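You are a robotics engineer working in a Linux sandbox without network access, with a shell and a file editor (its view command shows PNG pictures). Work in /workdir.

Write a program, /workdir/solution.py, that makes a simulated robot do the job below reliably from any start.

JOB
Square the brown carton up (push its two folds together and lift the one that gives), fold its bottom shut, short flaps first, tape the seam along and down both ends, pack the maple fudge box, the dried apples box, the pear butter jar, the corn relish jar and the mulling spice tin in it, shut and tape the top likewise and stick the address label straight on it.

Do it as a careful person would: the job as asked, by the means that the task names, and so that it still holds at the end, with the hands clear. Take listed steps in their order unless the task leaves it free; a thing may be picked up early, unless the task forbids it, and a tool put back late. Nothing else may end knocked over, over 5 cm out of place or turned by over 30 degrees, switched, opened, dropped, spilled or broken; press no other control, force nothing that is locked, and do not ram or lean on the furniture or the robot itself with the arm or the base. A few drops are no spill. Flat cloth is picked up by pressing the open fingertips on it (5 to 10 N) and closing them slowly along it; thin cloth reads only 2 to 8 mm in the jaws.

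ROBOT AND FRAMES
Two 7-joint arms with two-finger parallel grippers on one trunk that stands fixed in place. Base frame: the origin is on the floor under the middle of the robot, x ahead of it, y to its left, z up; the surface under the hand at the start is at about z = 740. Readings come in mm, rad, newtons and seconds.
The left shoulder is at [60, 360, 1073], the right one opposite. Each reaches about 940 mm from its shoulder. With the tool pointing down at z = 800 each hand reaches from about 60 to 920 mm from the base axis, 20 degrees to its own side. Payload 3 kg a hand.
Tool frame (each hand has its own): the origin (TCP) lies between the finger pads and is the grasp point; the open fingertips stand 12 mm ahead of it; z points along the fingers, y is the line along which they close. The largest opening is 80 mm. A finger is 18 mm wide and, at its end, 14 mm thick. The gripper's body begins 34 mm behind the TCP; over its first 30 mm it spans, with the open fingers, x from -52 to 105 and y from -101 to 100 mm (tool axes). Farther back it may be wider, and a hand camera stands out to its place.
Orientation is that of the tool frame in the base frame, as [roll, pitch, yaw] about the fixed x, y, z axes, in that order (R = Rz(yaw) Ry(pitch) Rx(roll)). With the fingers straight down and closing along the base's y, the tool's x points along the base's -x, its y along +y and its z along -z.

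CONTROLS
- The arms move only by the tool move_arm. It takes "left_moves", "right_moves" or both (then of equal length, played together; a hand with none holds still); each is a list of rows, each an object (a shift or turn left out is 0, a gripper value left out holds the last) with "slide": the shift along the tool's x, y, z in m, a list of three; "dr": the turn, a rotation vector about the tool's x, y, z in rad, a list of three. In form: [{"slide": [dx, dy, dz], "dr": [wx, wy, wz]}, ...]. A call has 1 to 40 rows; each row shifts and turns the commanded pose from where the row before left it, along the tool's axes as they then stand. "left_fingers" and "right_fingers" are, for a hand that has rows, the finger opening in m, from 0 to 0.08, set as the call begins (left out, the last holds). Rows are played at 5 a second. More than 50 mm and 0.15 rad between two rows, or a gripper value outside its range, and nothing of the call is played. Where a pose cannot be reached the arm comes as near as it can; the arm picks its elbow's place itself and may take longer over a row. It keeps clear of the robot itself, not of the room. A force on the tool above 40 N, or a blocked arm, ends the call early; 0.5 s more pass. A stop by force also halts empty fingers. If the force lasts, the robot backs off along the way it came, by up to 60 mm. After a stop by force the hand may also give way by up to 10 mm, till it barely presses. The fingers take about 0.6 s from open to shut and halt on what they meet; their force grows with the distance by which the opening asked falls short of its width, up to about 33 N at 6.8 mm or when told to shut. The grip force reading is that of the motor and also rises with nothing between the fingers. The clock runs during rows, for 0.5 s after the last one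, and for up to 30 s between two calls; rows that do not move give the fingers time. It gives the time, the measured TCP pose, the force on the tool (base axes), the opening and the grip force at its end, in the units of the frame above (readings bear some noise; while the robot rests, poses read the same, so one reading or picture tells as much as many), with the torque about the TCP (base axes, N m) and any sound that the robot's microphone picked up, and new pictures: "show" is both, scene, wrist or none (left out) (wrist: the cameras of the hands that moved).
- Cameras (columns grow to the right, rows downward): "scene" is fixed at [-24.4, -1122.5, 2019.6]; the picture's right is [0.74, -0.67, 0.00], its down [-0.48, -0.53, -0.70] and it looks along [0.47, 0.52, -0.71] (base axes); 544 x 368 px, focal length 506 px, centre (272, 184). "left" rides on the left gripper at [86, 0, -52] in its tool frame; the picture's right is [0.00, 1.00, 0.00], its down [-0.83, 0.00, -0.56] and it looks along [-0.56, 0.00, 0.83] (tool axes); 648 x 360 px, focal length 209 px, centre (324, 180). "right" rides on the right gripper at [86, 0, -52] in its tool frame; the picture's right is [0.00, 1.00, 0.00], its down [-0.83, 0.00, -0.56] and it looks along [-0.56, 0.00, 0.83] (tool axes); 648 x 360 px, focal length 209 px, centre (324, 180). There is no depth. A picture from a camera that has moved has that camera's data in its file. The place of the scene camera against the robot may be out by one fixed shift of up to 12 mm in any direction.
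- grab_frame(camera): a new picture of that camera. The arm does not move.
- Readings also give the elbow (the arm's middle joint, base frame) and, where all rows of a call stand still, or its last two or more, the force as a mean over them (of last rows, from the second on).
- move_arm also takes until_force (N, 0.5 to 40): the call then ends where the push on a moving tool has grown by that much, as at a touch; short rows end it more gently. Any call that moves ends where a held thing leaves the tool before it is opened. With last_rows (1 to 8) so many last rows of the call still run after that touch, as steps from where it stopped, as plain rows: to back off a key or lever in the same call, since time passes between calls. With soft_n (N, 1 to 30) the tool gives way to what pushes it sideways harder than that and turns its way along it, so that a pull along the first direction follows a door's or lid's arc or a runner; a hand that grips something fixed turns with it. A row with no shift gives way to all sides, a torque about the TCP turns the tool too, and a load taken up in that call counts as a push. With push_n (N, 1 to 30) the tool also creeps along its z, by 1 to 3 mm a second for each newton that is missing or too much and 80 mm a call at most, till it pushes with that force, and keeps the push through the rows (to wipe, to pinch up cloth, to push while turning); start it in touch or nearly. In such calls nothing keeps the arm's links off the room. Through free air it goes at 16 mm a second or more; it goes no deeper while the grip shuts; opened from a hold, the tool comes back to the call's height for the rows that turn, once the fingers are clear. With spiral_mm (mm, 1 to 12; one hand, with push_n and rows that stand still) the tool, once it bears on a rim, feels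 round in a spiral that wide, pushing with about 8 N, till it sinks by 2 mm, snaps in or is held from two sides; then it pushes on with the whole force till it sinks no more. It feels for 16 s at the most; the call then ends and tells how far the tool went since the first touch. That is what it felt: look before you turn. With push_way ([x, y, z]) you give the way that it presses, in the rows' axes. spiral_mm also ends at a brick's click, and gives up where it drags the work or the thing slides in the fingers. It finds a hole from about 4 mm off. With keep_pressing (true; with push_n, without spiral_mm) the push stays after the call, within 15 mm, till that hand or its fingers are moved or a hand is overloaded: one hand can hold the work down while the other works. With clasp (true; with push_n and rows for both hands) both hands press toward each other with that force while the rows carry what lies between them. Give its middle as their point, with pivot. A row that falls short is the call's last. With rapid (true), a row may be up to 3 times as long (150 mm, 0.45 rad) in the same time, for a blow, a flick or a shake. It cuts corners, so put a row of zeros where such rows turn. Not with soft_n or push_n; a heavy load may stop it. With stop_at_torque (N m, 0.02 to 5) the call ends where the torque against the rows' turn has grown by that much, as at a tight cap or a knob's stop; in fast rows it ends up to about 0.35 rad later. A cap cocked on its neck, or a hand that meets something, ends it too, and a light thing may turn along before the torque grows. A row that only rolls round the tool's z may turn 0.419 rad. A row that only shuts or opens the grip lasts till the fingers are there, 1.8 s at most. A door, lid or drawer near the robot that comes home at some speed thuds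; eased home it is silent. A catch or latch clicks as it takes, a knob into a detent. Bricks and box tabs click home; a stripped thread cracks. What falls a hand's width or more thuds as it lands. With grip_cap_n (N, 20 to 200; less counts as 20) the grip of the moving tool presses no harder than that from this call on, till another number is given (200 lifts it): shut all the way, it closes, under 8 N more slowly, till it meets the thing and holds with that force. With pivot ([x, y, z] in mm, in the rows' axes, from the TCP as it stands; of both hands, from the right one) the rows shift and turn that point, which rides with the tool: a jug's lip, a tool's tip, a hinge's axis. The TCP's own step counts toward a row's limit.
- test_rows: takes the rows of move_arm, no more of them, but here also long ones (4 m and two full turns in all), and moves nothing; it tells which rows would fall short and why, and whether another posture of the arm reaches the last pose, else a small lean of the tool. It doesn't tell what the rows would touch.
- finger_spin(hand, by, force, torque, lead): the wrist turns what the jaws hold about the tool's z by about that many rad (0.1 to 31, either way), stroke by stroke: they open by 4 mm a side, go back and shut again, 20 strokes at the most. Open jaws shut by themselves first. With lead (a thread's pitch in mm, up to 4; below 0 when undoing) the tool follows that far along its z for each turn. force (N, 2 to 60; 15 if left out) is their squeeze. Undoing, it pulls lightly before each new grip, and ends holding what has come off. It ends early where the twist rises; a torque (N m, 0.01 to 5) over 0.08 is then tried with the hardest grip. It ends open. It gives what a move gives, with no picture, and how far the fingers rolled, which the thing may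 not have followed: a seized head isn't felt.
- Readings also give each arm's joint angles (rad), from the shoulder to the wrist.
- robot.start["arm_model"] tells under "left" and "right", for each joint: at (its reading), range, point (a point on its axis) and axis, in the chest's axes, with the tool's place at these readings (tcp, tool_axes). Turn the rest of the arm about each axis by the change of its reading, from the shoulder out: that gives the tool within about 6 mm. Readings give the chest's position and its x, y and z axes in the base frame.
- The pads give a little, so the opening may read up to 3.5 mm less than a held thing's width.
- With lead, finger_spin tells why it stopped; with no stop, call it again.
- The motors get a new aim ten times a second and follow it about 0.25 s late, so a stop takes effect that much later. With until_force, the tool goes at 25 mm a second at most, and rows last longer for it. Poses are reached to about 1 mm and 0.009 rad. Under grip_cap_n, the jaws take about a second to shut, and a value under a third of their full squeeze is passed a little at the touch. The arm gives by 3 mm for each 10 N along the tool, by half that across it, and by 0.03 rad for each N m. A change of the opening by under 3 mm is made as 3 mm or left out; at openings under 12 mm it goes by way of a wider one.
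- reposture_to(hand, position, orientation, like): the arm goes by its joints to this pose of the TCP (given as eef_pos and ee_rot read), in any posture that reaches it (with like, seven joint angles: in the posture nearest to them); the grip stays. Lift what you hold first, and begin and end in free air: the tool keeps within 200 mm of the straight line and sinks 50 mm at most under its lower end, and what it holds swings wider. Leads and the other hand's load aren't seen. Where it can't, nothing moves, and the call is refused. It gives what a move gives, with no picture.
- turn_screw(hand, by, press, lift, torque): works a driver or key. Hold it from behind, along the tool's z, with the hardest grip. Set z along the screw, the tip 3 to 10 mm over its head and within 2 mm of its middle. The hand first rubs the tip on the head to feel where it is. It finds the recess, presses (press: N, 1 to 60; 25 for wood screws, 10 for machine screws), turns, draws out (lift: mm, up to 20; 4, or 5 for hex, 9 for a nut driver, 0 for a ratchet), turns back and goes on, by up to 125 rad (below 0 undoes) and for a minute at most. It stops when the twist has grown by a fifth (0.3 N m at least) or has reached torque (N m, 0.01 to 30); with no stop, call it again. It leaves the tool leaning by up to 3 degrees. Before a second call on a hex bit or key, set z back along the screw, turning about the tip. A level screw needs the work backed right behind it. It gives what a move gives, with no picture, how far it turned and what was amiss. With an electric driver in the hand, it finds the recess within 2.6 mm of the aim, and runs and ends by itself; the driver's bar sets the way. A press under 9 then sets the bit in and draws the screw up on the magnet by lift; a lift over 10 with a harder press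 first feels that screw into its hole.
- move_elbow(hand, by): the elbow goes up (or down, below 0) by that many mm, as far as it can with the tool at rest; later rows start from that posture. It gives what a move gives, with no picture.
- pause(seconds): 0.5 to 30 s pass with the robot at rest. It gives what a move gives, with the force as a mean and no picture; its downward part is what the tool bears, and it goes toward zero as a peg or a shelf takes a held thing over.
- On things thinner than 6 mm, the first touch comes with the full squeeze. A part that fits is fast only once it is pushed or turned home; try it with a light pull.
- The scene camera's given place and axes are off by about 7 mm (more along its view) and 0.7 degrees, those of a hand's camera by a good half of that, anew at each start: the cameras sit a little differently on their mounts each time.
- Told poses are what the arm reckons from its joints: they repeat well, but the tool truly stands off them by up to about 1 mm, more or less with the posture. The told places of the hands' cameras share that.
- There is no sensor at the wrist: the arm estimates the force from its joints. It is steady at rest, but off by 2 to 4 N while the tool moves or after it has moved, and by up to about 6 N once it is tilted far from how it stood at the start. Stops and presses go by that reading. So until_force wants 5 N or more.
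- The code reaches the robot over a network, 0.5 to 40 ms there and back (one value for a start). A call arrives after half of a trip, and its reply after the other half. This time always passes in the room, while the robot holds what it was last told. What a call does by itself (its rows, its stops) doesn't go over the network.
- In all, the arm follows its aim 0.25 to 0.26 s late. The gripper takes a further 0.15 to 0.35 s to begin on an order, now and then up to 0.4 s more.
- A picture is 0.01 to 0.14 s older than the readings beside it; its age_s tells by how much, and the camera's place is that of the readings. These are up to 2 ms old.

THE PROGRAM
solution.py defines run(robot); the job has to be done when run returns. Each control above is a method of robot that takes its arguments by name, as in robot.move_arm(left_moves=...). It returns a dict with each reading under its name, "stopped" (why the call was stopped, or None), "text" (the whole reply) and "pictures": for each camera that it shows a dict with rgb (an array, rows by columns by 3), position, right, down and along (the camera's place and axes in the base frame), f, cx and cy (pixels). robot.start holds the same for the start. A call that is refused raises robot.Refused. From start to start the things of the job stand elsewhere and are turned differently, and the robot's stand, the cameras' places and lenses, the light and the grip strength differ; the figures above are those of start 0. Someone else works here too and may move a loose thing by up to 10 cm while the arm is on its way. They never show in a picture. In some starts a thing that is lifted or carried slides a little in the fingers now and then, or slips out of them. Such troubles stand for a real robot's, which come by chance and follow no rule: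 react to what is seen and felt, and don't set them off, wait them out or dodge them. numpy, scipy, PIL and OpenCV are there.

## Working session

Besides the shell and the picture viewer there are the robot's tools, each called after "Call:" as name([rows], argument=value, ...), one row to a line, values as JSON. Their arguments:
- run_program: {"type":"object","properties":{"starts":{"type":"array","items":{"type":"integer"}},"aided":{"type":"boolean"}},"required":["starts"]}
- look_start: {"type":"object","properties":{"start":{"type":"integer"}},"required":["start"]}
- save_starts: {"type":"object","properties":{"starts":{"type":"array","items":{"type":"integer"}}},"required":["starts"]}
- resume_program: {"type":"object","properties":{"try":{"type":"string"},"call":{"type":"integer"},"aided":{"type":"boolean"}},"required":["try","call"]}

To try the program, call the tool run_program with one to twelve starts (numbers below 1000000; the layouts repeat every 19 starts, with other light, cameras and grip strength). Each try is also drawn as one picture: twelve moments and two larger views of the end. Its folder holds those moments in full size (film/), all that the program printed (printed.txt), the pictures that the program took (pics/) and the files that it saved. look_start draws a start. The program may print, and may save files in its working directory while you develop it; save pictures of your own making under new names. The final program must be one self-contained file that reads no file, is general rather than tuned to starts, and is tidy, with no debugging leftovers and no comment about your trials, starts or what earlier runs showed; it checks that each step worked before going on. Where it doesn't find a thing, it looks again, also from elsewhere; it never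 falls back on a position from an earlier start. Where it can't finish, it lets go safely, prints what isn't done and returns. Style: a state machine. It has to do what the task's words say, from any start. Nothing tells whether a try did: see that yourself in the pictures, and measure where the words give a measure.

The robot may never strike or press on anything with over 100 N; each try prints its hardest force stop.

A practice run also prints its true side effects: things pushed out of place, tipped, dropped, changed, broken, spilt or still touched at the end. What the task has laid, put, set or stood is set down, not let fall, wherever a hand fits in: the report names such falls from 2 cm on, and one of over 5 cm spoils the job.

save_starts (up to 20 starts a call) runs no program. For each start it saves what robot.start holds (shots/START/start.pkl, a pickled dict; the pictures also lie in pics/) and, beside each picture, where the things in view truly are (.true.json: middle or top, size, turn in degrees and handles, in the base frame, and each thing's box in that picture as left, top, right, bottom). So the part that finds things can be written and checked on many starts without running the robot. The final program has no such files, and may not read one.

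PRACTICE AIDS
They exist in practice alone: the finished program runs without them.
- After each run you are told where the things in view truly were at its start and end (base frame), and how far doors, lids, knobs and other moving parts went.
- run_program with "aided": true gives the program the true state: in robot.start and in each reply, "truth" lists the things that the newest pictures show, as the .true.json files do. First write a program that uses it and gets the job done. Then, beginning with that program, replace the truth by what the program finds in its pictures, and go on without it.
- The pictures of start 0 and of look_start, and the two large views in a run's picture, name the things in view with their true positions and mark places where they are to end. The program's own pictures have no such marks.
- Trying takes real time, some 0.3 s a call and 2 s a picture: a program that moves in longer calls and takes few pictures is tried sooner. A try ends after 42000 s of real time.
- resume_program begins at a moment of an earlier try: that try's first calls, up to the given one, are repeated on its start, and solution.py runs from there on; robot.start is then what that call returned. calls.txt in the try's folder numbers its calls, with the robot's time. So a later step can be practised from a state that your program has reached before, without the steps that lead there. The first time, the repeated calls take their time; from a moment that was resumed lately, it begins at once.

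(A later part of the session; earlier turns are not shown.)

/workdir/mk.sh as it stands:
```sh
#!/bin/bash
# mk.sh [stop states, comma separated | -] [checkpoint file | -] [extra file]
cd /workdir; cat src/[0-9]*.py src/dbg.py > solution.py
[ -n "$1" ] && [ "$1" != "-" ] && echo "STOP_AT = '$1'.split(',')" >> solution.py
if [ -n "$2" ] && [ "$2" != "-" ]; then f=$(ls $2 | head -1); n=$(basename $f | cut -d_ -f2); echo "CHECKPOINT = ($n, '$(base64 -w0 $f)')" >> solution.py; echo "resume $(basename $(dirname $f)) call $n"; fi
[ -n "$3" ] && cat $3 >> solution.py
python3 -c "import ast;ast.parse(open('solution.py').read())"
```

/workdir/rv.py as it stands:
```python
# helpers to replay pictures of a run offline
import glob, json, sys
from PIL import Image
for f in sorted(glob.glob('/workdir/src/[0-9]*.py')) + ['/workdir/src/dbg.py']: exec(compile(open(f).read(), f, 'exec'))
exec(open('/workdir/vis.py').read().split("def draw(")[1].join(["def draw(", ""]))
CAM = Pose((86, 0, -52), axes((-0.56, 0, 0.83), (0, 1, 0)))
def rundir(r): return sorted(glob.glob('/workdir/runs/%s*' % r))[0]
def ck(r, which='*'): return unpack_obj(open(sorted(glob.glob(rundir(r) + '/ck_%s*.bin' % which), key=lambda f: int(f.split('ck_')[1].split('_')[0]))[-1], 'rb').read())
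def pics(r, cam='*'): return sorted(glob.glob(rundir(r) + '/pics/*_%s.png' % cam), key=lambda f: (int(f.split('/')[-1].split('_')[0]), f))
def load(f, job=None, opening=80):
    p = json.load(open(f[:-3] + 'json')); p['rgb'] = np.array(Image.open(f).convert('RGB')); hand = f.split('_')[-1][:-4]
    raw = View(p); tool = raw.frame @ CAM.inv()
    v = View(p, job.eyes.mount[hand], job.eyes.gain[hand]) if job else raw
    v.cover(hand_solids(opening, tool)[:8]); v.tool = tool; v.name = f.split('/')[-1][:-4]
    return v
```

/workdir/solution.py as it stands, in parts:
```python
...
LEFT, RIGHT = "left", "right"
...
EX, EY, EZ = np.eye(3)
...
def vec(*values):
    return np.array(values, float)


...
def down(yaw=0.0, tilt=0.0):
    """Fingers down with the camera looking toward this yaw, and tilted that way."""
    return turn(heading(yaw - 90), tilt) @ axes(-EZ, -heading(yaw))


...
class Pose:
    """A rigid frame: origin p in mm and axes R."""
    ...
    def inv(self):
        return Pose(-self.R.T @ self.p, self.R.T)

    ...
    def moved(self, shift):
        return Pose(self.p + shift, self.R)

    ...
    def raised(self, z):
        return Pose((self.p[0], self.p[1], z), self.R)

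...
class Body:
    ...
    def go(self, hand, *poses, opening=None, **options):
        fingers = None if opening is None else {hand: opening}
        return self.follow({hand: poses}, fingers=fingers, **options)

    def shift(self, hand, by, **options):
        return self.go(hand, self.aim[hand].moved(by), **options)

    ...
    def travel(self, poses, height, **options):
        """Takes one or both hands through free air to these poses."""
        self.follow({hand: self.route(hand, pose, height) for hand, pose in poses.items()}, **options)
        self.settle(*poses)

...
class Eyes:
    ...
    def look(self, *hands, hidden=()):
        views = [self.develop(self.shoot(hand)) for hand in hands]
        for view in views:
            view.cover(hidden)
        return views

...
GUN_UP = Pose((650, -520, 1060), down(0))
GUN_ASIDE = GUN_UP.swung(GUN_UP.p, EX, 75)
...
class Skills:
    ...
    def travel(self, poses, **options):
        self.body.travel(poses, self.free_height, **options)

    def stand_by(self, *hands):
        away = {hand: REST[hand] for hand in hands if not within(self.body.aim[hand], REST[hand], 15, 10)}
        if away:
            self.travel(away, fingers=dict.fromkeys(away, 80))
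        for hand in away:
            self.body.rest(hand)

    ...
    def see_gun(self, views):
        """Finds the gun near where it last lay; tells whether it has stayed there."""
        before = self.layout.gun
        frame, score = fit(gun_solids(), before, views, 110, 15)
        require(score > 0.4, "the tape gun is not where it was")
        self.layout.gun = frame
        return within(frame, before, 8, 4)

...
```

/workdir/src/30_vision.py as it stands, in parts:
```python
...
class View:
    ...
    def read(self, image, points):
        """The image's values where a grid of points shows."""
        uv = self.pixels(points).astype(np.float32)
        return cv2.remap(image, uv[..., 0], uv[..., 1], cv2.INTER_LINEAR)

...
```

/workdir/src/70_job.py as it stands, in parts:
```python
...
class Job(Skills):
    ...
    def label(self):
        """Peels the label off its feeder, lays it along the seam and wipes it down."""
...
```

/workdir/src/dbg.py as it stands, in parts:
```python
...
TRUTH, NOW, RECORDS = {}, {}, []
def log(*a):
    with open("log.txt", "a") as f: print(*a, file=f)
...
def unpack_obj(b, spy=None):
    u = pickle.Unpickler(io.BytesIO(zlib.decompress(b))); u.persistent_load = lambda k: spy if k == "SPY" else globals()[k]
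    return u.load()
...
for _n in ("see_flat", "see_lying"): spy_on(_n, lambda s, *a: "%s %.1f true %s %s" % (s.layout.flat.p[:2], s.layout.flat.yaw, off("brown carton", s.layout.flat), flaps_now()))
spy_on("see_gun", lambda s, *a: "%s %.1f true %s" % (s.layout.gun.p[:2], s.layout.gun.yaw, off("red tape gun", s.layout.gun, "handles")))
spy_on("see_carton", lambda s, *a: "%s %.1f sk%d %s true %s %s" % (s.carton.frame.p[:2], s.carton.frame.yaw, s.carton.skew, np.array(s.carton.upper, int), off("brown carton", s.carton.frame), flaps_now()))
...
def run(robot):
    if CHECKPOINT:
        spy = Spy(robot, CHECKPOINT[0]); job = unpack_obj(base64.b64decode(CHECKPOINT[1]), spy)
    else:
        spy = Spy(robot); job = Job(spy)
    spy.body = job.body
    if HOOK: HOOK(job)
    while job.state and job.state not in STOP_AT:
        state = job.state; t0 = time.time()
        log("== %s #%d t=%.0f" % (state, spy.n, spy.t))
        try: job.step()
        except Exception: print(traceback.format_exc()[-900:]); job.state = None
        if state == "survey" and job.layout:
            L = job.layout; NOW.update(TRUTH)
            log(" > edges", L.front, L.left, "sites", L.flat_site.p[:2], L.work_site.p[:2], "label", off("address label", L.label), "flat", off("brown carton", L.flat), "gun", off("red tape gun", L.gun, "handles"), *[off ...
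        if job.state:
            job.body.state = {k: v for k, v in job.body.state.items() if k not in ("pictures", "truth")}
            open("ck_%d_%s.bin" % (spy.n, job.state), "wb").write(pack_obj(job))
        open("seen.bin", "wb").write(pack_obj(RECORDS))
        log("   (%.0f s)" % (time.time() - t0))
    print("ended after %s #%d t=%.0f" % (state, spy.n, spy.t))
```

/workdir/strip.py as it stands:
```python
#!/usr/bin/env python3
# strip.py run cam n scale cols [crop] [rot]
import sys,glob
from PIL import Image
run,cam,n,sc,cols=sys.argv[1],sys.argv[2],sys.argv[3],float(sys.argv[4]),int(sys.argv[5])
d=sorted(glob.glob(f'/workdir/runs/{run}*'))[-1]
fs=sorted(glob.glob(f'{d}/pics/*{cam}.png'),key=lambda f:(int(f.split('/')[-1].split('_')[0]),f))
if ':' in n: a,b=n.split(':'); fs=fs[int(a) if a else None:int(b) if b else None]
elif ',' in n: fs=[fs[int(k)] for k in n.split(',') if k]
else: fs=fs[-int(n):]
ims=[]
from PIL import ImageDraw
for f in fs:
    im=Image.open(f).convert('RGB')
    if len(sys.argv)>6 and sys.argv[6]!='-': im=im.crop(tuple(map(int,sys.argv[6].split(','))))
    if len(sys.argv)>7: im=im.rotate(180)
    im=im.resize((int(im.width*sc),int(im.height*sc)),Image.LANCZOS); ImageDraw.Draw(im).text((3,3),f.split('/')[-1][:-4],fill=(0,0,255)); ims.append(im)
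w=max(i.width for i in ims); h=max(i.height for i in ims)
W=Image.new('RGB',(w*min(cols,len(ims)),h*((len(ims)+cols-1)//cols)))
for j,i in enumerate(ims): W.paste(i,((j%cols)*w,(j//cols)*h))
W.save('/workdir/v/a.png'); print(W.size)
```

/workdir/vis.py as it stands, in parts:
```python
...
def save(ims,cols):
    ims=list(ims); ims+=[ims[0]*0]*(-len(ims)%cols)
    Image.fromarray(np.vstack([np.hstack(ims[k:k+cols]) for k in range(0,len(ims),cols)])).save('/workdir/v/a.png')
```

```bash
cd /workdir; python3 - <<'EOF'
exec(open('rv.py').read())
for d in sorted(glob.glob('runs/062*'))+sorted(glob.glob('runs/057*'))+sorted(glob.glob('runs/058*')):
    try:
        j=ck(d.split('/')[1]); L=j.layout
        T={}
        for r in unpack_obj(open(d+'/seen.bin','rb').read()): T.update(r['truth'])
        l=T.get('leaflet')
        print(d[5:],'front',L.front,'left',L.left,'gun',L.gun.p[:2],round(L.gun.yaw),'label',L.label.p[:2],round(L.label.yaw),'site',L.work_site.p[:2],'leaf',l and (l['centre'],l['yaw'],l['size'],l['tilt']))
    except Exception as e: print(d,repr(e)[:80])
print(T.get('red tape gun')); print(T.keys())
EOF
cat runs/061_start9/printed.txt | tail -5
```

```text
062_start38 front 541.0 left 349.0 gun [ 748.6 -662. ] 14 label [837.1 -15.9] -27 site [636. -70.] leaf None
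062_start39 front 539.0 left 351.0 gun [ 750.9 -699.6] 4 label [794.1   1.6] 18 site [626. -70.] leaf None
062_start40 front 541.0 left 399.0 gun [ 720.8 -670.6] 22 label [781.9 -36.4] -8 site [631. -95.] leaf None
062_start41 front 539.0 left 403.0 gun [ 711.5 -614. ] -10 label [773.   26.8] -1 site [616. -70.] leaf None
062_start42 front 541.0 left 399.0 gun [ 669.3 -645.3] 19 label [829.9  24.9] 4 site [636. -70.] leaf ([1085.0, -322.0, 873.0], -90.0, [420.0, 193.0, 265.0], 0)
runs/062_start43 IndexError('list index out of range')
062_start44 front 539.0 left 399.0 gun [ 706.7 -616.1] -6 label [751.6  72.4] -1 site [ 616. -155.] leaf None
062_start45 front 541.0 left 401.0 gun [ 662.9 -653.5] 8 label [778.1  30.8] 0 site [621. -70.] leaf None
062_start46 front 541.0 left 299.0 gun [ 693.4 -759.9] 13 label [804.9 -59. ] 9 site [ 636. -100.] leaf None
062_start48 front 539.0 left 351.0 gun [ 775.8 -651.5] 4 label [805.5  14.7] 14 site [636. -70.] leaf ([1087.0, -309.0, 873.0], -87.0, [420.0, 193.0, 265.0], 0)
062_start49 front 539.0 left 303.0 gun [ 772.4 -701.6] -1 label [788.2 -66.9] 2 site [ 636. -120.] leaf None
062_start50 front 541.0 left 449.0 gun [ 725.6 -615.5] 23 label [810.8  68.7] 29 site [631. -75.] leaf ([1114.0, -235.0, 873.0], -99.0, [420.0, 193.0, 265.0], 0)
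runs/057_start19 IndexError('list index out of range')
runs/057_start20 IndexError('list index out of range')
runs/057_start27 IndexError('list index out of range')
runs/057_start32 IndexError('list index out of range')
058_start12 front 541.0 left 457.0 gun [ 724.9 -612.4] 25 label [811.2  69.2] 30 site [631. -75.] leaf None
058_start15 front 539.0 left 451.0 gun [ 670.9 -643.5] 23 label [774.9  79.7] -1 site [ 626. -135.] leaf ([1109.0, -281.0, 873.0], -89.0, [420.0, 193.0, 265.0], 0)
058_start9 front 539.0 left 449.0 gun [ 682.1 -621.5] 19 label [826.5 120. ] -22 site [636. -70.] leaf None
{'name': 'red tape gun', 'centre': [765.0, -576.0, 769.0], 'size': [307.0, 125.0, 58.0], 'yaw': 21.0, 'tilt': 0, 'foot_top_z': [740.0, 798.0], 'handles': [[684.0, -625.0, 769.0]]}
dict_keys(['brown carton', 'maple fudge box', 'brown carton inside', 'dried apples box', 'pear butter jar', 'corn relish jar', 'mulling spice tin', 'address label', 'label feeder', 'brown carton left bottom flap', 'brown carton left wall', 'brown carton front bottom flap', 'brown carton left top flap', 'brown carton right bottom flap', 'brown carton front top flap', 'brown carton back bottom flap', 'brown carton right wall', 'brown carton back wall', 'red tape gun', 'brown carton right top flap', 'brown carton back top flap'])
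tape: a move was cut short: stopped in row 19 (right hand): the held thing left the tool; the commanded pose is now the measured one
Not done: tape the bottom; pack the goods; fold the top shut; tape the top; stick the label on
ended after give_up #201 t=392
```

```bash
cd /workdir; ls runs/061_start9 runs/062_start40 | grep -v ck_; ls runs/062_start40/ck*; tail -5 runs/061_start9/calls.txt | cut -c1-300; rm -f v/a.png; python3 - <<'EOF'
from PIL import Image
fs=['runs/065_start42/pics/%s.png'%n for n in ('400_left','405_right','408_right','411_right','416_right','418_right','432_right','448_right')]
W=Image.new('RGB',(1296,1440))
for i,f in enumerate(fs): W.paste(Image.open(f).convert('RGB'),((i%2)*648,(i//2)*360))
W.save('v/a.png')
EOF
```

```text
runs/061_start9:
calls.txt
film
film.png
log.txt
pics
printed.txt
seen.bin
solution.py

runs/062_start40:
calls.txt
film
film.png
log.txt
pics
printed.txt
seen.bin
solution.py
runs/062_start40/ck_107_turn.bin
runs/062_start40/ck_120_long_flaps.bin
runs/062_start40/ck_120_turn.bin
runs/062_start40/ck_134_tape.bin
runs/062_start40/ck_214_give_up.bin
runs/062_start40/ck_22_clear.bin
runs/062_start40/ck_33_clear.bin
runs/062_start40/ck_44_clear.bin
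runs/062_start40/ck_55_clear.bin
runs/062_start40/ck_55_drag.bin
runs/062_start40/ck_65_drag.bin
runs/062_start40/ck_67_square.bin
runs/062_start40/ck_78_stand.bin
runs/062_start40/ck_95_bottom_short.bin
runs/062_start40/ck_9_clear.bin
197 374.0 s move_arm
198 378.4 s move_arm
199 383.1 s reposture_to
200 387.8 s move_arm
201 391.9 s move_arm
```

View /workdir/v/a.png

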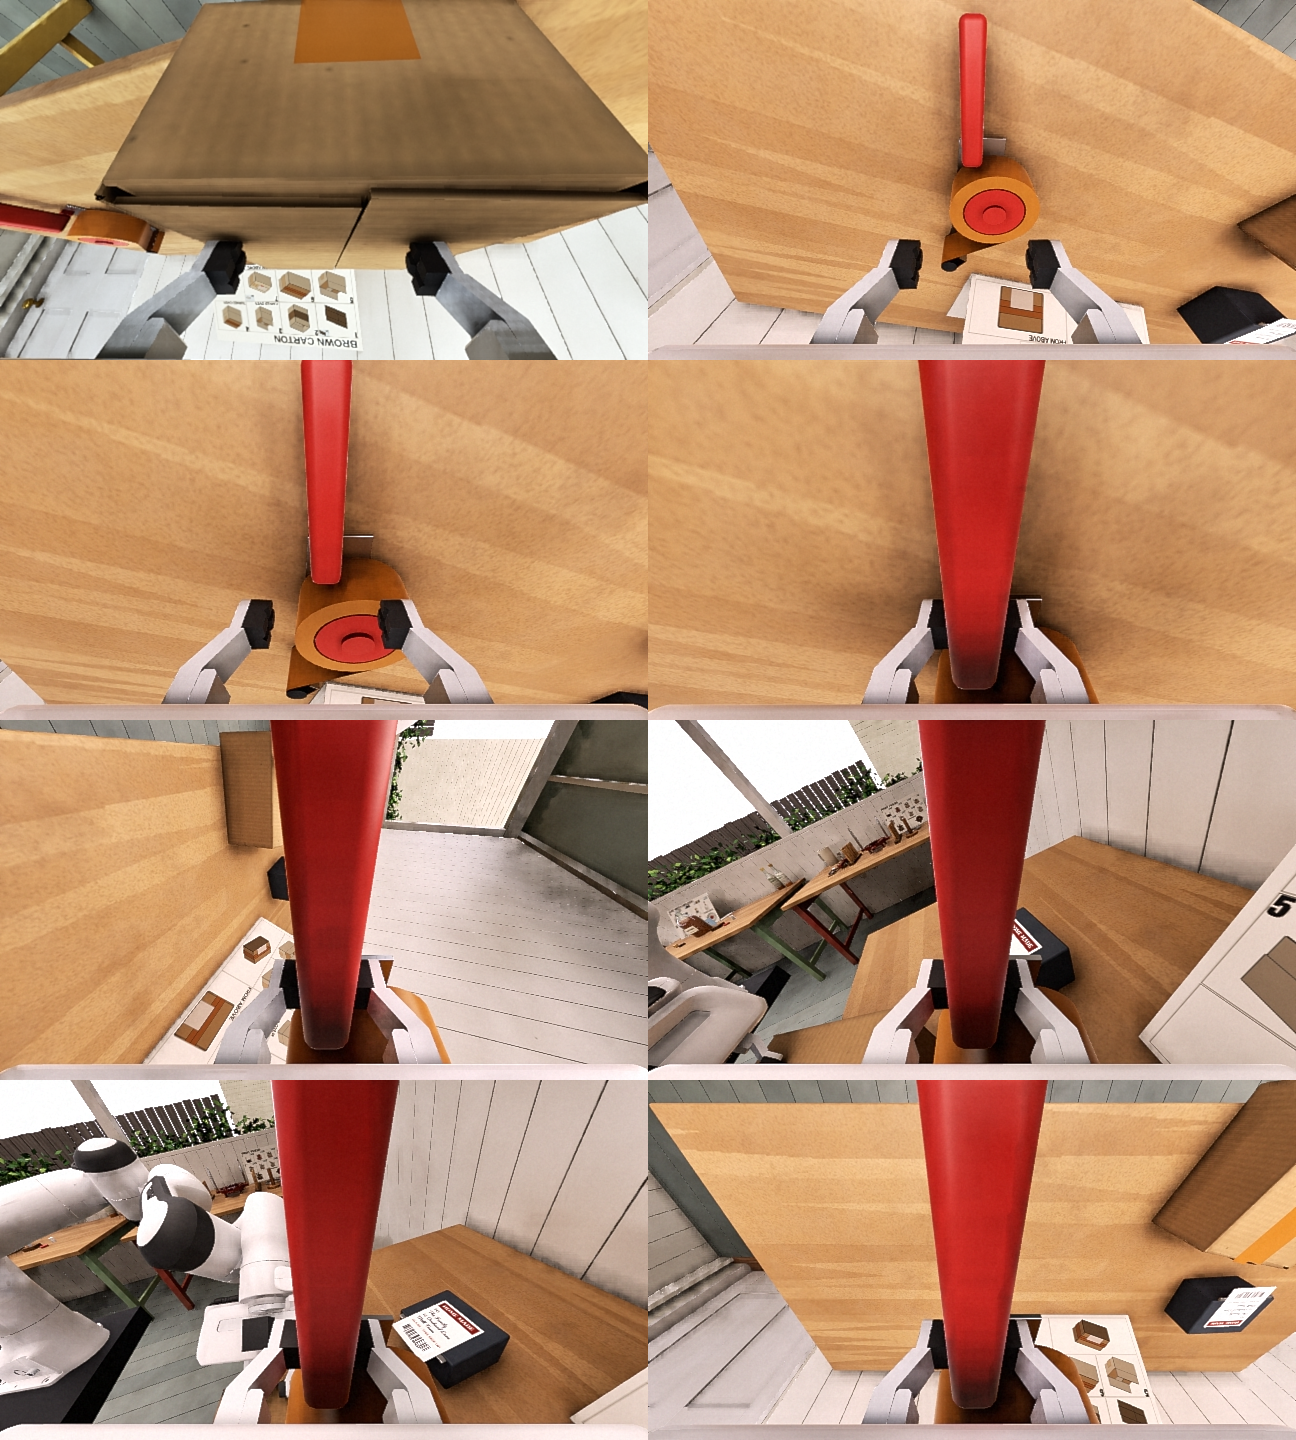

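```bash
cd /workdir; cat > h_deep.py <<'EOF'
def HOOK(job):
    body=job.body
    def tell(n):
        job.eyes.look(RIGHT); t=NOW.get("red tape gun")
        T=body.pose(RIGHT).inv()
        if t:
            h,c=T@vec(*t["handles"][0]),T@vec(*t["centre"])
            log(" >",n,"handle",h,"centre",c,"pivot %.1f"%math.degrees(math.atan2(c[2]-h[2],h[0]-c[0])),"tq",body.state["right_torque"],"gf",body.state["right_grasp_force"])
    job.stand_by(RIGHT)
    grip=Pose((46,0,13.5),down(0))
    for height in (920, 835):
        body.travel({RIGHT: (job.layout.gun @ grip).raised(height)}, height, fingers={RIGHT: 50})
        job.see_gun(job.eyes.look(RIGHT))
    pose=job.layout.gun @ grip
    body.go(RIGHT, pose.raised(835), pose.moved(EZ*8), step=10, until_force=12)
    for d in (4,2,0,-1.5,-3):
        body.go(RIGHT, pose.moved(EZ*d), step=2)
    body.go(RIGHT, pose.moved(EZ*-1.5), step=2)
    tell("down")
    body.grip(RIGHT,0,grip_cap_n=200); tell("shut")
    body.shift(RIGHT, EZ * 30, step=5); tell("30")
    body.shift(RIGHT, EZ * 60, step=14); tell("90")
    body.go(RIGHT, GUN_UP, step=14, swing=3); tell("up")
    body.go(RIGHT, GUN_ASIDE, swing=4); tell("aside")
    body.go(RIGHT, GUN_UP, swing=4); tell("up")
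    body.go(RIGHT, pose.moved(EZ*60), step=20); tell("60")
    body.go(RIGHT, pose, step=6); tell("0")
    body.grip(RIGHT,50); body.shift(RIGHT,EZ*80); tell("off")
    job.state=None
    raise SystemExit
EOF
./mk.sh - 'runs/062_start40/ck_134_tape.bin' h_deep.py; sed -i 's/    raise SystemExit//' solution.py; sed -i 's/    print("ended after %s #%d t=%.0f" % (state, spy.n, spy.t))/    print("ended #%d t=%.0f" % (spy.n, spy.t))/' src/dbg.py solution.py; sed -i 's/    raise SystemExit//' h_deep.py
```

```text
resume 062_start40 call 134
```

Call:
resume_program(try="062_start40", call=134, aided=true)

```text
start 40: the program ran to its end; ended at 354 s after 33 calls; force stops 0; side effects: parcel back bottom is still touched; parcel front bottom is still touched; picture: runs/066_start40/film.png
truly, at the start (base frame, mm): brown carton middle [706.0, -224.0, 742.0], turned -88.0 degrees; maple fudge box middle [692.0, -47.0, 758.0], turned -131.0 degrees; brown carton inside top [657.0, -226.0, 818.0], turned -88.0 degrees; dried apples box middle [848.0, 91.0, 762.0], turned -153.0 degrees; pear butter jar middle [586.0, -48.0, 763.0], turned -94.0 degrees; corn relish jar middle [714.0, 74.0, 763.0], turned -98.0 degrees; mulling spice tin middle [798.0, 224.0, 760.0], turned 32.0 degrees; address label middle [838.0, -44.0, 815.0], turned -98.0 degrees; brown carton left bottom flap middle [615.0, -197.0, 748.0], turned to 0.0 degrees (shut 90.0, open 0.0); brown carton front bottom flap middle [613.0, -228.0, 742.0], turned to 0.0 degrees (shut 90.0, open 0.0); brown carton back bottom flap middle [618.0, -377.0, 751.0], turned to 0.0 degrees (shut 90.0, open 0.0); brown carton left wall middle [705.0, -194.0, 748.0], turned to 2.0 degrees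 (shut 90.0, open 0.0); brown carton back wall middle [712.0, -374.0, 751.0], turned to 178.0 degrees (shut 90.0, open 0.0); brown carton right wall middle [713.0, -404.0, 744.0], turned to 2.0 degrees (shut 90.0, open 0.0); brown carton left top flap middle [795.0, -191.0, 748.0], turned to 0.0 degrees (shut 90.0, open 0.0); brown carton front top flap middle [800.0, -220.0, 742.0], turned to 0.0 degrees (shut 90.0, open 0.0)
truly, at the end (base frame, mm): brown carton middle [619.0, -173.0, 871.0], turned -18.0 degrees; maple fudge box middle [741.0, 309.0, 758.0], turned 73.0 degrees; brown carton inside top [642.0, -100.0, 921.0], turned -18.0 degrees; dried apples box middle [694.0, 229.0, 762.0], turned 74.0 degrees; pear butter jar middle [622.0, 293.0, 763.0], turned -161.0 degrees; corn relish jar middle [609.0, 234.0, 763.0], turned -166.0 degrees; mulling spice tin middle [798.0, 224.0, 760.0], turned 32.0 degrees; address label middle [838.0, -44.0, 815.0], turned -98.0 degrees; brown carton left bottom flap middle [579.0, -81.0, 923.0], turned to 89.7 degrees (shut 90.0, open 0.0); brown carton front bottom flap middle [630.0, -137.0, 929.0], turned to 87.9 degrees (shut 90.0, open 0.0); brown carton left wall middle [544.0, -68.0, 871.0], turned to 87.4 degrees (shut 90.0, open 0.0); brown carton back bottom flap middle [660.0, -65.0, 927.0], turned to 90.0 degrees (shut 90.0, open 0.0); red tape gun middle [825.0, -592.0, 769.0], turned 21.0 degrees; brown carton back wall middle [672.0, -29.0, 871.0], turned to 92.6 degrees (shut 90.0, open 0.0); brown carton right bottom flap middle [711.0, -120.0, 923.0], turned to 89.7 degrees (shut 90.0, open 0.0); brown carton left top flap middle [544.0, -68.0, 782.0], turned to 0.0 degrees (shut 90.0, open 0.0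)
truly, parts that move: brown carton left bottom flap turns from 90 (shut) to 0 (open) degrees: 0 at the start, 0 to 113.4 on the way, 89.7 at the end; brown carton front bottom flap turns from 90 (shut) to 0 (open) degrees: 0 at the start, -3.2 to 88.6 on the way, 87.9 at the end; brown carton back bottom flap turns from 90 (shut) to 0 (open) degrees: 0 at the start, -0.8 to 90 on the way, 90 at the end; brown carton left wall turns from 90 (shut) to 0 (open) degrees: 2 at the start, 2 to 90.4 on the way, 87.4 at the end; brown carton back wall turns from 90 (shut) to 0 (open) degrees: 178 at the start, 89.6 to 178 on the way, 92.6 at the end; brown carton right wall turns from 90 (shut) to 0 (open) degrees: 2 at the start, 2 to 90.4 on the way, 87.4 at the end; brown carton left top flap turns from 90 (shut) to 0 (open) degrees: 0 at the start, 0 to 0 on the way, 0 at the end; brown carton front top flap turns from 90 (shut) to 0 (open) degrees: 0 at the start, -0.7 to 0.4 on the way, -0.3 at the end
ended #167 t=354
```

```bash
cd /workdir; cat runs/066_start40/log.txt | cut -c1-200; rm -f v/a.png; python3 strip.py 066 right 2:8 0.75 2
```

```text
  #135 t=311 R[ 540 -480 1061] e[-0.2  0.2  1.2] F[ 0.5 -0.3  1.4] w79.9 
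  #136 t=312 repose R[ 540 -480 1060] e[ 0.  -0.4 -1.5] F[0.3 0.1 1.5] w79.9 
  #137 t=315 R[ 782 -617  920] e[-0.1  0.6 -0.2] F[-2.  -0.7 -0.8] w50.0 
 >#138 see_gun [ 741.5 -639.8] 20.6 true [ 0.4 -0.4 29. ] yaw+0 tilt0 sc0.79 0.7s
  #139 t=317 R[ 784 -623  835] e[-0.1  0.3 -0.4] F[-0.6  0.  -0.4] w50.0 
 >#140 see_gun [ 740.2 -640.6] 20.7 true [ 1.9 -0.  29. ] yaw+0 tilt0 sc0.80 0.7s
  #141 t=322 R[ 783 -625  762] e[-0.  -0.3  0.5] F[-1.3  1.3  1.6] w50.0 
  #142 t=323 R[ 783 -625  758] e[-0.  -0.7  0.2] F[ 0.  -0.8  2.4] w50.0 
  #143 t=323 R[ 783 -625  756] e[-0.2 -0.2  0.3] F[0.  0.3 1.2] w50.0 
  #144 t=324 R[ 784 -625  754] e[ 0.4 -0.3  0.6] F[0.  0.7 0.9] w50.0 
  #145 t=325 R[ 784 -625  752] e[ 0.4 -0.5  0.3] F[-1.3  0.7  0.9] w50.0 
  #146 t=326 R[ 784 -625  752] e[ 0.4 -0.6  1.6] F[-1.5  1.   3.5] w49.8 
  #147 t=326 R[ 783 -625  752] e[-0.  -0.4  0.2] F[-0.8  0.3  0.4] w50.0 
 > down handle [ 43.9   0.6 -16.7] centre [-49.6  18.2 -16.9] pivot -0.1 tq [-0.12, -0.05, 0.19] gf 0.0
  #149 t=328 R[ 783 -624  752] e[0.2 0.4 0. ] F[-0.7 -1.2  0.4] w22.0 
 > shut handle [ 43.5  -0.5 -17. ] centre [-50.1  17.2 -17. ] pivot -0.0 tq [-0.16, -0.17, 0.17] gf 21.8
  #151 t=330 R[ 784 -624  782] e[ 0.6  0.3 -0.2] F[-1.3 -0.5 -4.9] w22.0 
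 > 30 handle [ 42.9  -0.5 -19.2] centre [-50.7  17.  -15.2] pivot 2.5 tq [-0.15, 0.23, 0.07] gf 21.9
  #153 t=332 R[ 783 -624  842] e[ 0.2  0.4 -0.3] F[-0.4 -1.4 -4.6] w22.0 
 > 90 handle [ 43.5  -0.3 -19.3] centre [-50.1  17.1 -15.3] pivot 2.5 tq [-0.21, 0.31, -0.06] gf 21.7
  #155 t=336 R[ 650 -520 1060] e[ 0.1  0.  -0.3] F[ 1.3 -0.6 -2.7] w22.0 
 > up handle [ 43.2   0.  -19.1] centre [-50.8  17.1 -15.5] pivot 2.2 tq [-0.08, 0.56, -0.05] gf 22.1
  #157 t=341 R[ 650 -520 1061] e[0.2 0.2 0.6] F[ 1.6 -0.9 -3.2] w22.0 
 > aside handle [ 43.2  -0.3 -18.7] centre [-50.8  17.  -15.1] pivot 2.2 tq [-0.19, 0.41, -0.08] gf 21.6
  #159 t=345 R[ 650 -521 1060] e[ 0.2 -0.8  0.3] F[ 0.  -0.2 -3.9] w22.0 
 > up handle [ 43.2  -0.1 -18.8] centre [-50.9  17.6 -14.6] pivot 2.5 tq [-0.13, 0.37, -0.03] gf 21.9
  #161 t=349 R[ 784 -625  815] e[ 1.2 -0.2  1.5] F[-0.6 -1.6 -3.9] w22.0 
 > 60 handle [ 43.2  -0.1 -19. ] centre [-49.9  17.  -15. ] pivot 2.5 tq [-0.05, 0.26, -0.11] gf 22.0
  #163 t=351 R[ 785 -625  755] e[ 1.5 -0.5  1.9] F[ 2.  -1.4  0.6] w22.0 
 > 0 handle [ 43.1   0.4 -18.3] centre [-50.9  16.9 -14.8] pivot 2.1 tq [0.05, 0.05, 0.22] gf 22.3
  #165 t=353 R[ 785 -624  755] e[ 1.4 -0.1  1.3] F[ 0.7 -0.9  0. ] w50.0 
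  #166 t=354 R[ 784 -624  834] e[0.7 0.2 0.6] F[ 0.6 -1.3 -1.3] w50.0 
 > off handle [43.4 -1.4 65. ] centre [-49.7  15.7  65.2] pivot 0.1 tq [0.07, 0.06, -0.01] gf 0.1
(972, 810)
```

View /workdir/v/a.png

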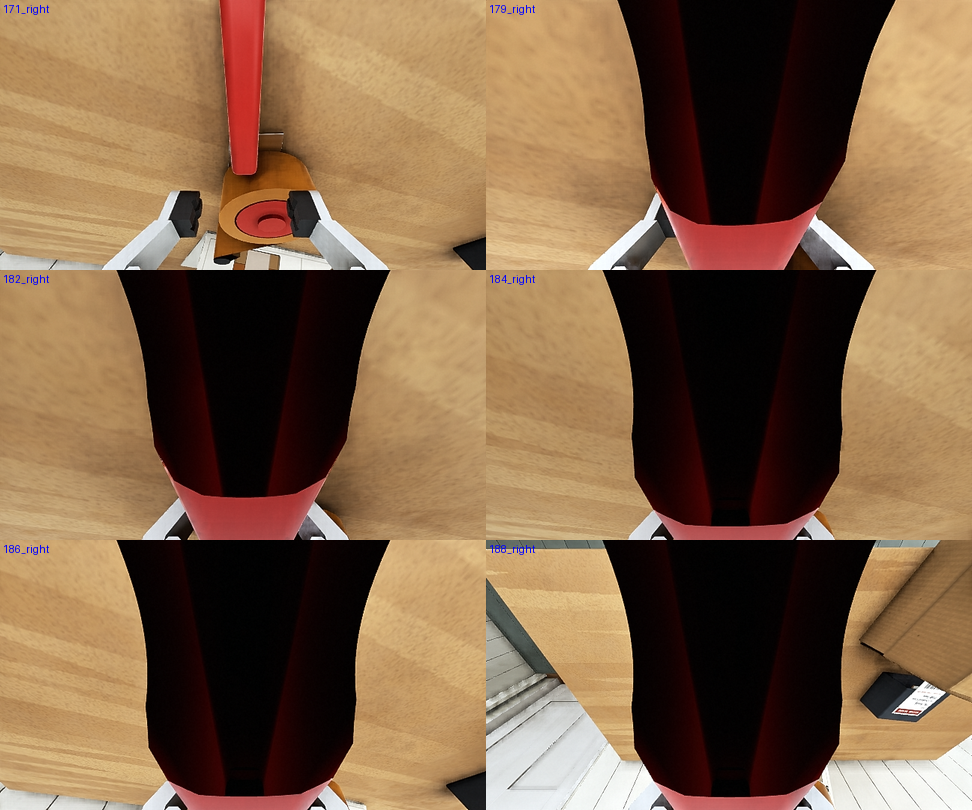

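```bash
cd /workdir; for r in 055 056 058_start9 058_start12 058_start15 059; do echo "--- $r"; f=$(ls -d runs/${r}* | head -1); grep -h "handle" $f/log.txt 2>/dev/null| cut -c1-150 | head -12; done; echo; grep -A60 "== tape" runs/062_start44/log.txt | cut -c1-170 | sed -n 8,40p
```

```text
--- 055
--- 056
--- 058_start9
--- 058_start12
--- 058_start15
--- 059

  #156 t=354 R[ 754 -622  769] e[-0.6 -0.7 -0.4] F[ 0.  -0.6  0.9] w55.0 
  #157 t=355 R[ 753 -622  770] e[-1.  -0.7  0.1] F[-0.9  0.7  1.7] w22.1 
 >#158 handle [8.5 2. ] true [45.7  0.4  0.4] yaw-0 tilt0
  #159 t=357 R[ 754 -622  799] e[-0.7 -0.2 -0.8] F[-0.3  0.4 -6.4] w22.1 
 >#160 handle [1.  3.4] true [45.9 -0.2 -1.2] yaw-0 tilt3
  #161 t=362 R[ 649 -519 1059] e[-1.   0.9 -0.9] F[ 0.  -2.2 -4.9] w22.1 
  #162 t=367 R[ 650 -520 1060] e[-0.4  0.3  0.1] F[ 0.8 -1.6 -5.5] w22.1 
 >#163 handle [5. 2.] true [45.6 -0.3 -1.2] yaw+2 tilt75
  #164 t=374 R[ 851 -233 1032] e[-1.8  0.6 -1.2] F[ 1.8 -0.8 -6.1] w22.1 
 >#165 handle [2.  2.2] true [45.5 -0.  -1.7] yaw-7 tilt92
  #166 t=376 R[ 832 -228 1033] e[ 1.7 -1.6  0.4] F[ 7.8 -3.1 -6.5] w22.1 
  #167 t=383 R[ 786 -211 1123] e[ 3.  -0.8  4.7] F[ 7.9 -1.6  3. ] w22.1 heard: rip, rip
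 >#168 handle [-3.5  3.9] true [45.9 -0.5 -1.1] yaw-17 tilt92
  #169 t=384 R[ 787 -211 1123] e[ 3.6 -0.9 11.7] F[10.1 -2.7 13.8] w22.1 
  #170 t=389 R[ 697 -179 1119] e[2.5 0.3 0.4] F[ 2.  -1.5 -3.7] w22.1 heard: snap, rip
  #171 t=390 L[ 538 -140  969] e[-0.  -0.2 -0.4] F[0.9 0.  1.2] w79.4 
  #172 t=392 L[564  -1 970] e[-0.7  0.1  0.9] F[-0.9  0.2  1.4] w19.8 
  #173 t=396 L[619 -85 954] e[-0.2  0.2  0.1] F[ 1.9 -1.4  1.7] w19.8 
  #174 t=397 L[620 -85 943] e[0.3 0.1 5.7] F[-0.1 -2.9 13.1] w19.8 
 >#175 handle [ 5.  -0.2] true [49.7 -0.7  0. ] yaw-8 tilt91
  #176 t=406 R[ 547 -131 1135] e[3.  0.8 1.2] F[ 3.7 -0.5 -5.2] w22.1 
  #177 t=414 R[ 415  -86 1091] e[3.3 0.4 2.6] F[ 2.8 -0.9 -3.9] w22.1 heard: snap
  #178 t=418 R[ 384  -76 1049] e[2.6 0.9 2.1] F[-1.3  0.  -3.1] w22.1 
  #179 t=419 R[ 392  -79 1048] e[2.5 0.3 2.3] F[-5.6 -0.5 -5. ] w22.1 heard: rip
  #180 t=420 R[ 394  -80 1047] e[1.6 0.2 1.4] F[-4.6  0.7 -5.1] w22.1 
  #181 t=420 R[ 397  -81 1047] e[1.9 0.3 1.3] F[-2.4  0.1 -4.4] w22.1 heard: rip
  #182 t=421 R[ 400  -82 1047] e[2.1 0.6 1.3] F[-4.   0.4 -4.7] w22.1 
  #183 t=422 R[ 403  -83 1047] e[2.1 0.2 1.3] F[-3.1  1.2 -6.1] w22.1 
  #184 t=423 R[ 406  -83 1047] e[2.1 1.  1.2] F[-5.4  1.4 -5. ] w22.4 
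  #185 t=423 R[ 409  -85 1047] e[2.  0.4 1.4] F[-2.6  2.6 -6.3] w22.4 
  #186 t=424 R[ 412  -85 1047] e[2.6 0.7 1.4] F[-2.7 -0.1 -5.9] w22.4 
   (173 s)
== give_up #186 t=424
```

```bash
cd /workdir; grep -H "handle .* true \[" runs/*/log.txt | python3 -c "
import sys,re
for l in sys.stdin:
    m=re.search(r'true \[(.*?)\]',l); v=list(map(float,m.group(1).split()))
    if abs(v[0]-45.3)>3 or abs(v[2])>3: print(l.strip()[5:140])
" | grep -v start40; grep -A100 "== tape" runs/062_start46/log.txt | cut -c1-170 | sed -n 9,22p;  grep -A100 "== tape" runs/062_start46/log.txt | cut -c1-170 | sed -n 62,80p
```

```text
062_start44/log.txt: >#175 handle [ 5.  -0.2] true [49.7 -0.7  0. ] yaw-8 tilt91
062_start46/log.txt: >#178 handle [ 22.5 -12.7] true [ 41.9   0.6 -14.1] yaw+20 tilt76
062_start46/log.txt: >#180 handle [ 22.  -11.4] true [ 41.7   0.3 -14.1] yaw-0 tilt21
062_start46/log.txt: >#182 handle [ 21.  -11.1] true [ 41.6   0.3 -14.4] yaw+0 tilt21
062_start46/log.txt: >#230 handle [ 20.5 -12.2] true [ 43.5  -0.4 -13.3] yaw-0 tilt20
062_start46/log.txt: >#232 handle [ 20.5 -12. ] true [ 43.2   0.2 -13.5] yaw+0 tilt20
  #172 t=376 R[ 750 -743  770] e[ 0.2 -0.1  0. ] F[-0.6  1.9  1.3] w22.0 
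 >#173 handle [11.   1.7] true [45.6  0.1  0.4] yaw+0 tilt0
  #174 t=378 R[ 749 -743  799] e[-0.5  0.  -0.6] F[-1.2  0.3 -5. ] w22.0 
 >#175 handle [13.5  0.4] true [45.  -0.2  0.7] yaw+0 tilt0
  #176 t=384 R[ 650 -520 1058] e[-0.1  0.  -1.9] F[-0.9 -1.1 -5.2] w22.0 
  #177 t=388 R[ 650 -521 1059] e[-0.1 -0.6 -1.1] F[ 2.3  0.7 -4.6] w22.0 
 >#178 handle [ 22.5 -12.7] true [ 41.9   0.6 -14.1] yaw+20 tilt76
  #179 t=393 R[ 650 -520 1059] e[-0.3 -0.2 -1. ] F[ 0.5  0.9 -4.1] w22.0 
 >#180 handle [ 22.  -11.4] true [ 41.7   0.3 -14.1] yaw-0 tilt21
  #181 t=398 R[ 739 -746  853] e[ 0.6 -0.9 -1.2] F[-1.   0.5 -5.2] w22.0 
 >#182 handle [ 21.  -11.1] true [ 41.6   0.3 -14.4] yaw+0 tilt21
  #183 t=400 R[ 738 -745  800] e[ 0.3 -0.4  0.7] F[ 0.9 -0.1 -2.1] w22.0 
  #184 t=401 R[ 739 -745  783] e[ 0.7 -0.3 -0.3] F[ 0.5  0.2 -1.6] w22.0 
  #185 t=403 R[ 738 -745  782] e[-0.1  0.3 -0.6] F[-0.6 -0.5 -0.8] w55.0 
  #225 t=498 L[ 520  329 1061] e[-0.3 -1.3  1. ] F[-1.  -2.7 -1.9] w79.7 
  #226 t=503 repose L[ 520  330 1060] e[ 0.4  1.3 -1. ] F[ 0.8 -0.3 -1.7] w79.7 
  #227 t=508 R[ 821 -164 1222] e[-0.2 -0.2 -0.3] F[ 1.8  0.7 -5.1] w22.0 
  #228 t=516 R[ 649 -519 1060] e[-1.3  0.9 -0.1] F[-0.6  0.5 -5.8] w22.0 
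  #229 t=517 R[ 648 -520 1060] e[-1.5  0.5 -0.3] F[ 0.7 -0.3 -3.4] w22.0 
 >#230 handle [ 20.5 -12.2] true [ 43.5  -0.4 -13.3] yaw-0 tilt20
  #231 t=522 R[ 726 -752  854] e[-1.4  0.5  0.8] F[-0.1  1.2 -3.8] w22.0 
 >#232 handle [ 20.5 -12. ] true [ 43.2   0.2 -13.5] yaw+0 tilt20
  #233 t=523 R[ 727 -753  799] e[-0.2 -0.6 -0. ] F[-0.2  0.8 -1.7] w22.0 
  #234 t=525 R[ 728 -753  783] e[ 0.5 -0.6  0.1] F[ 1.3  0.9 -1.9] w22.0 
  #235 t=526 R[ 727 -752  782] e[-0.3 -0.2 -1. ] F[ 1.3  0.3 -0.7] w55.0 
  #236 t=528 R[ 727 -753  859] e[-0.3 -0.5 -1.2] F[-0.3  1.1 -0.3] w55.0 
  #237 t=531 R[ 540 -480 1060] e[ 0.  -0.3 -0.1] F[ 0.6 -0.4 -0.5] w80.0 
  #238 t=532 repose R[ 540 -480 1060] e[0. 0. 0.] F[ 1.  -0.5 -0.8] w80.0 
  #239 t=536 L[ 561   49 1058] e[-0.6 -0.6  0.1] F[-2.3 -2.9 -1.9] w79.7 R[ 735 -259 1058] e[ 0.4 -0.2  0.3] F[ 0.6  0.7 -0.2] w80.0 
 >#241 see_carton [ 646.5 -104.8] 161.8 sk88 [90 90 90 90] true [  2.6  76.9 131. ] yaw+0 tilt90 fb90 ft0 kb90 kt0 kw92 lb90 lw87 rb90 rw87 sc0.47 2.3s
   (348 s)
== flip #241 t=536
  #242 t=542 L[ 698   50 1000] e[ 0.2 -0.1 -0. ] F[ 0.1 -3.6 -3.2] w79.7 R[ 594 -258 1000] e[-1.2  1.2  0.3] F[ 2.1 -1.  -1.4] w80.0 
```

```bash
cd /workdir; grep " > edges" runs/062_start48/log.txt; grep -A12 "== tape" runs/062_start48/log.txt | cut -c1-250; grep -h "see_gun" runs/062*/log.txt | cut -c1-100 | awk 'NR%2==1' | head -30; grep -h " > edges" runs/062*/log.txt | sed 's/.*gun/gun/' | cut -c1-40; cat offline.py | head -60
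```

```text
 > edges 539.0 351.0 sites [ 636. -125.] [636. -70.] label [57.8 -1.7 75. ] yaw-90 tilt0 flat [-1.3 -2.2  2. ] yaw+0 tilt0 gun - [ 0. -2. 18. [-0.1 -0.  2 [-0.6 -1.  2 [-1.  -1.2 2 [ 1.  -0.5 2
== tape #170 t=372
  #171 t=379 R[ 540 -480 1060] e[-0.3 -0.4 -0.5] F[-0.1  1.3 -0.2] w80.1 
  #172 t=380 repose R[ 540 -480 1060] e[0.3 0.1 0.5] F[-0.3  0.7  0.1] w80.1 
  #173 t=383 R[ 814 -641  924] e[-10.2   6.7   3.7] F[-1.9  0.7 -2.1] w54.9 right hand out of reach, approached as far as the arm can: row 11 (row 11: the arm is stretched; short by 13.0 mm and 0.0 rad)
   (16 s)
== give_up #173 t=383
   (0 s)
 >#138 see_gun [ 741.5 -639.8] 20.6 true [ 0.4 -0.4 29. ] yaw+0 tilt0 sc0.80 0.6s
 >#151 see_gun [ 756.5 -635.6] 20.2 true [ 1.7  0.1 29. ] yaw+1 tilt0 sc0.80 0.7s
 >#164 see_gun [ 758.6 -636. ] 19.8 true [ 1.7  0.5 29. ] yaw+0 tilt0 sc0.80 0.6s
 >#177 see_gun [ 769.  -633.5] 19.5 true [ 1.1  0.1 29. ] yaw+1 tilt0 sc0.80 0.6s
 >#190 see_gun [ 754.1 -649.3] 20.1 true [ 0.7 -0.9 29. ] yaw+1 tilt0 sc0.79 0.7s
 >#203 see_gun [ 723.3 -669.3] 21.4 true [ 0.8  0.1 29. ] yaw+1 tilt0 sc0.78 0.6s
 >#157 see_gun [ 670.6 -644.5] 18.9 true [ 0.2 -0.7 29. ] yaw+0 tilt0 sc0.79 0.6s
 >#153 see_gun [ 707.9 -616.5] -6.2 true [ 1.   0.6 29. ] yaw+0 tilt0 sc0.80 0.6s
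 >#168 see_gun [ 703.3 -752.4] 11.8 true [ 1.7  0.  29. ] yaw+0 tilt0 sc0.80 0.6s
 >#188 see_gun [ 694.2 -759.5] 12.8 true [ 0.9  0.3 29. ] yaw+0 tilt0 sc0.80 0.7s
 >#172 see_gun [ 726.6 -614.9] 25.3 true [ 0.7  0.6 29. ] yaw+1 tilt0 sc0.79 0.6s
 >#185 see_gun [ 747.9 -604.9] 25.1 true [-0.9  0.3 29. ] yaw-0 tilt0 sc0.79 0.7s
 >#205 see_gun [ 750.9 -603.6] 24.7 true [ 0.4  0.5 29. ] yaw+0 tilt0 sc0.79 0.6s
 >#225 see_gun [ 750. -604.] 24.3 true [-0.  0. 29.] yaw+1 tilt0 sc0.79 0.7s
 >#238 see_gun [ 734.7 -611.4] 23.7 true [ 0.5  0.3 29. ] yaw+0 tilt0 sc0.79 0.7s
 >#251 see_gun [ 726.8 -614.7] 23.0 true [ 0.1 -0.3 29. ] yaw+0 tilt0 sc0.80 0.6s
gun [-0.9 -4.9 29. ] yaw+4 tilt0 [-0.5 -
gun [ 3.6 -8.6 29. ] yaw+4 tilt0 [ 0.   
gun [ 1.7 -9.  29. ] yaw+3 tilt0 [ 0.5  
gun [ 2.1 -3.7 29. ] yaw+2 tilt0 [-1.  -
gun [ 1.1 -4.9 29. ] yaw+1 tilt0 [-0.3  
gun [ 0.4 -1.6 29. ] yaw+1 tilt0 [ 0.2  
gun [ 1.4 -5.7 29. ] yaw+2 tilt0 [-1.1  
gun - [-0.2 -0.4 1 [ 0.3  0.2 2 [ 0.6  0
gun - [ 0. -2. 18. [-0.1 -0.  2 [-0.6 -1
gun - [-0.8  0.5 1 [ 0.8 -0.5 2 [-0.5  1
gun [ 0.3 -4.6 29. ] yaw+2 tilt0 [ 0.4  
"""runs the job on a stand-in robot with perfect perception; tells reach and clearances"""
import glob,pickle,sys,time
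from dev import truth0
for f in sorted(glob.glob('/workdir/src/[0-9]*.py')): exec(compile(open(f).read(),f,'exec'))
np.set_printoptions(precision=0,suppress=True,linewidth=200)
S0=pickle.load(open('/workdir/shots/0/start.pkl','rb'))
CH={h:Chain(S0['arm_model'][h],Pose(S0['chest position'])) for h in HANDS}
Q0={h:np.array(S0[h+'_joint angles']) for h in HANDS}
src=open('/workdir/fake.py').read(); exec(src[src.index('def _parts'):src.index('def log_call')].replace("print(s.n,s.tag,","(fails or bad or s.loud) and print(' ',s.n,s.tag,").replace("print(s.n,'repose',None if q is None else np.degrees(q).round()); ",""))
Fake.loud=False
class Never(Exception): pass
Fake.Refused=Never
EDGE={0:(540,350),1:(540,350),8:(540,300),9:(540,300),11:(540,300),10:(540,350),13:(590,450),17:(590,450),12:(540,450),15:(540,450),18:(540,450)}
def require(c,m): pass
Eyes.look=lambda s,*h:[]
Eyes.shoot=lambda s,h:None
Body.heard=lambda s,x:True
for n in ('see_good','see_flat','see_carton','see_gun','gun_sits_well'): setattr(Skills,n,lambda *a,**k:True)
Skills.see_lying=lambda s,v,a:75 if a[0]>40 else 23
Skills.see_handle=lambda s:np.zeros(3)
Skills.bear_on=lambda s,p,lean,way,lag:(s.roll((*p,lean)),vec(*p)+vec(*way)*2)[1]
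def draw_out(s,good,hand,pose,shift,_d=Skills.draw_out): _d(s,good,hand,pose,shift); good.frame=good.frame.moved(shift/2)
Skills.draw_out=draw_out
def simulate(i,limit=3,loud=()):
    T=truth0(i); fr=lambda n:level(*T[n]['centre'][:2],740,T[n]['yaw'])
    r=Fake(); r.limit=limit; job=Job(r); goods=the_goods()
    for g in goods: g.frame=fr(g.name)
    r.tag='survey'
    for st in STATIONS[:3]: job.visit(st)
    L=job.layout=Layout(job.body,EDGE.get(i,(540,400)),fr('address label')@level(0,0,0,90)@Pose((-57,0,0)),level(720,-690,740,10),fr('brown carton'),goods)
    print('LAYOUT',i,L.work_site.p[:2]); job.state='clear'
    while job.state:
        r.tag=job.state; r.loud=job.state in loud
        r.obst={'table':(Pose(),(L.front,-1000,700),(1200,L.left,740)),'feeder':(L.label,(0,-59,0),(141,59,75))}
        if job.state in('drag','square','stand'): del r.obst['table']
        if job.state in('label',): del r.obst['feeder']
        if job.state not in('clear','pack'):
            for g in goods:
                if not g.packed: r.obst[g.name[:3]]=(g.frame,(-g.length/2,-g.width/2,0),(g.length/2,g.width/2,g.height))
        job.step()
    print('   t',round(r.t),'calls',r.n)
```

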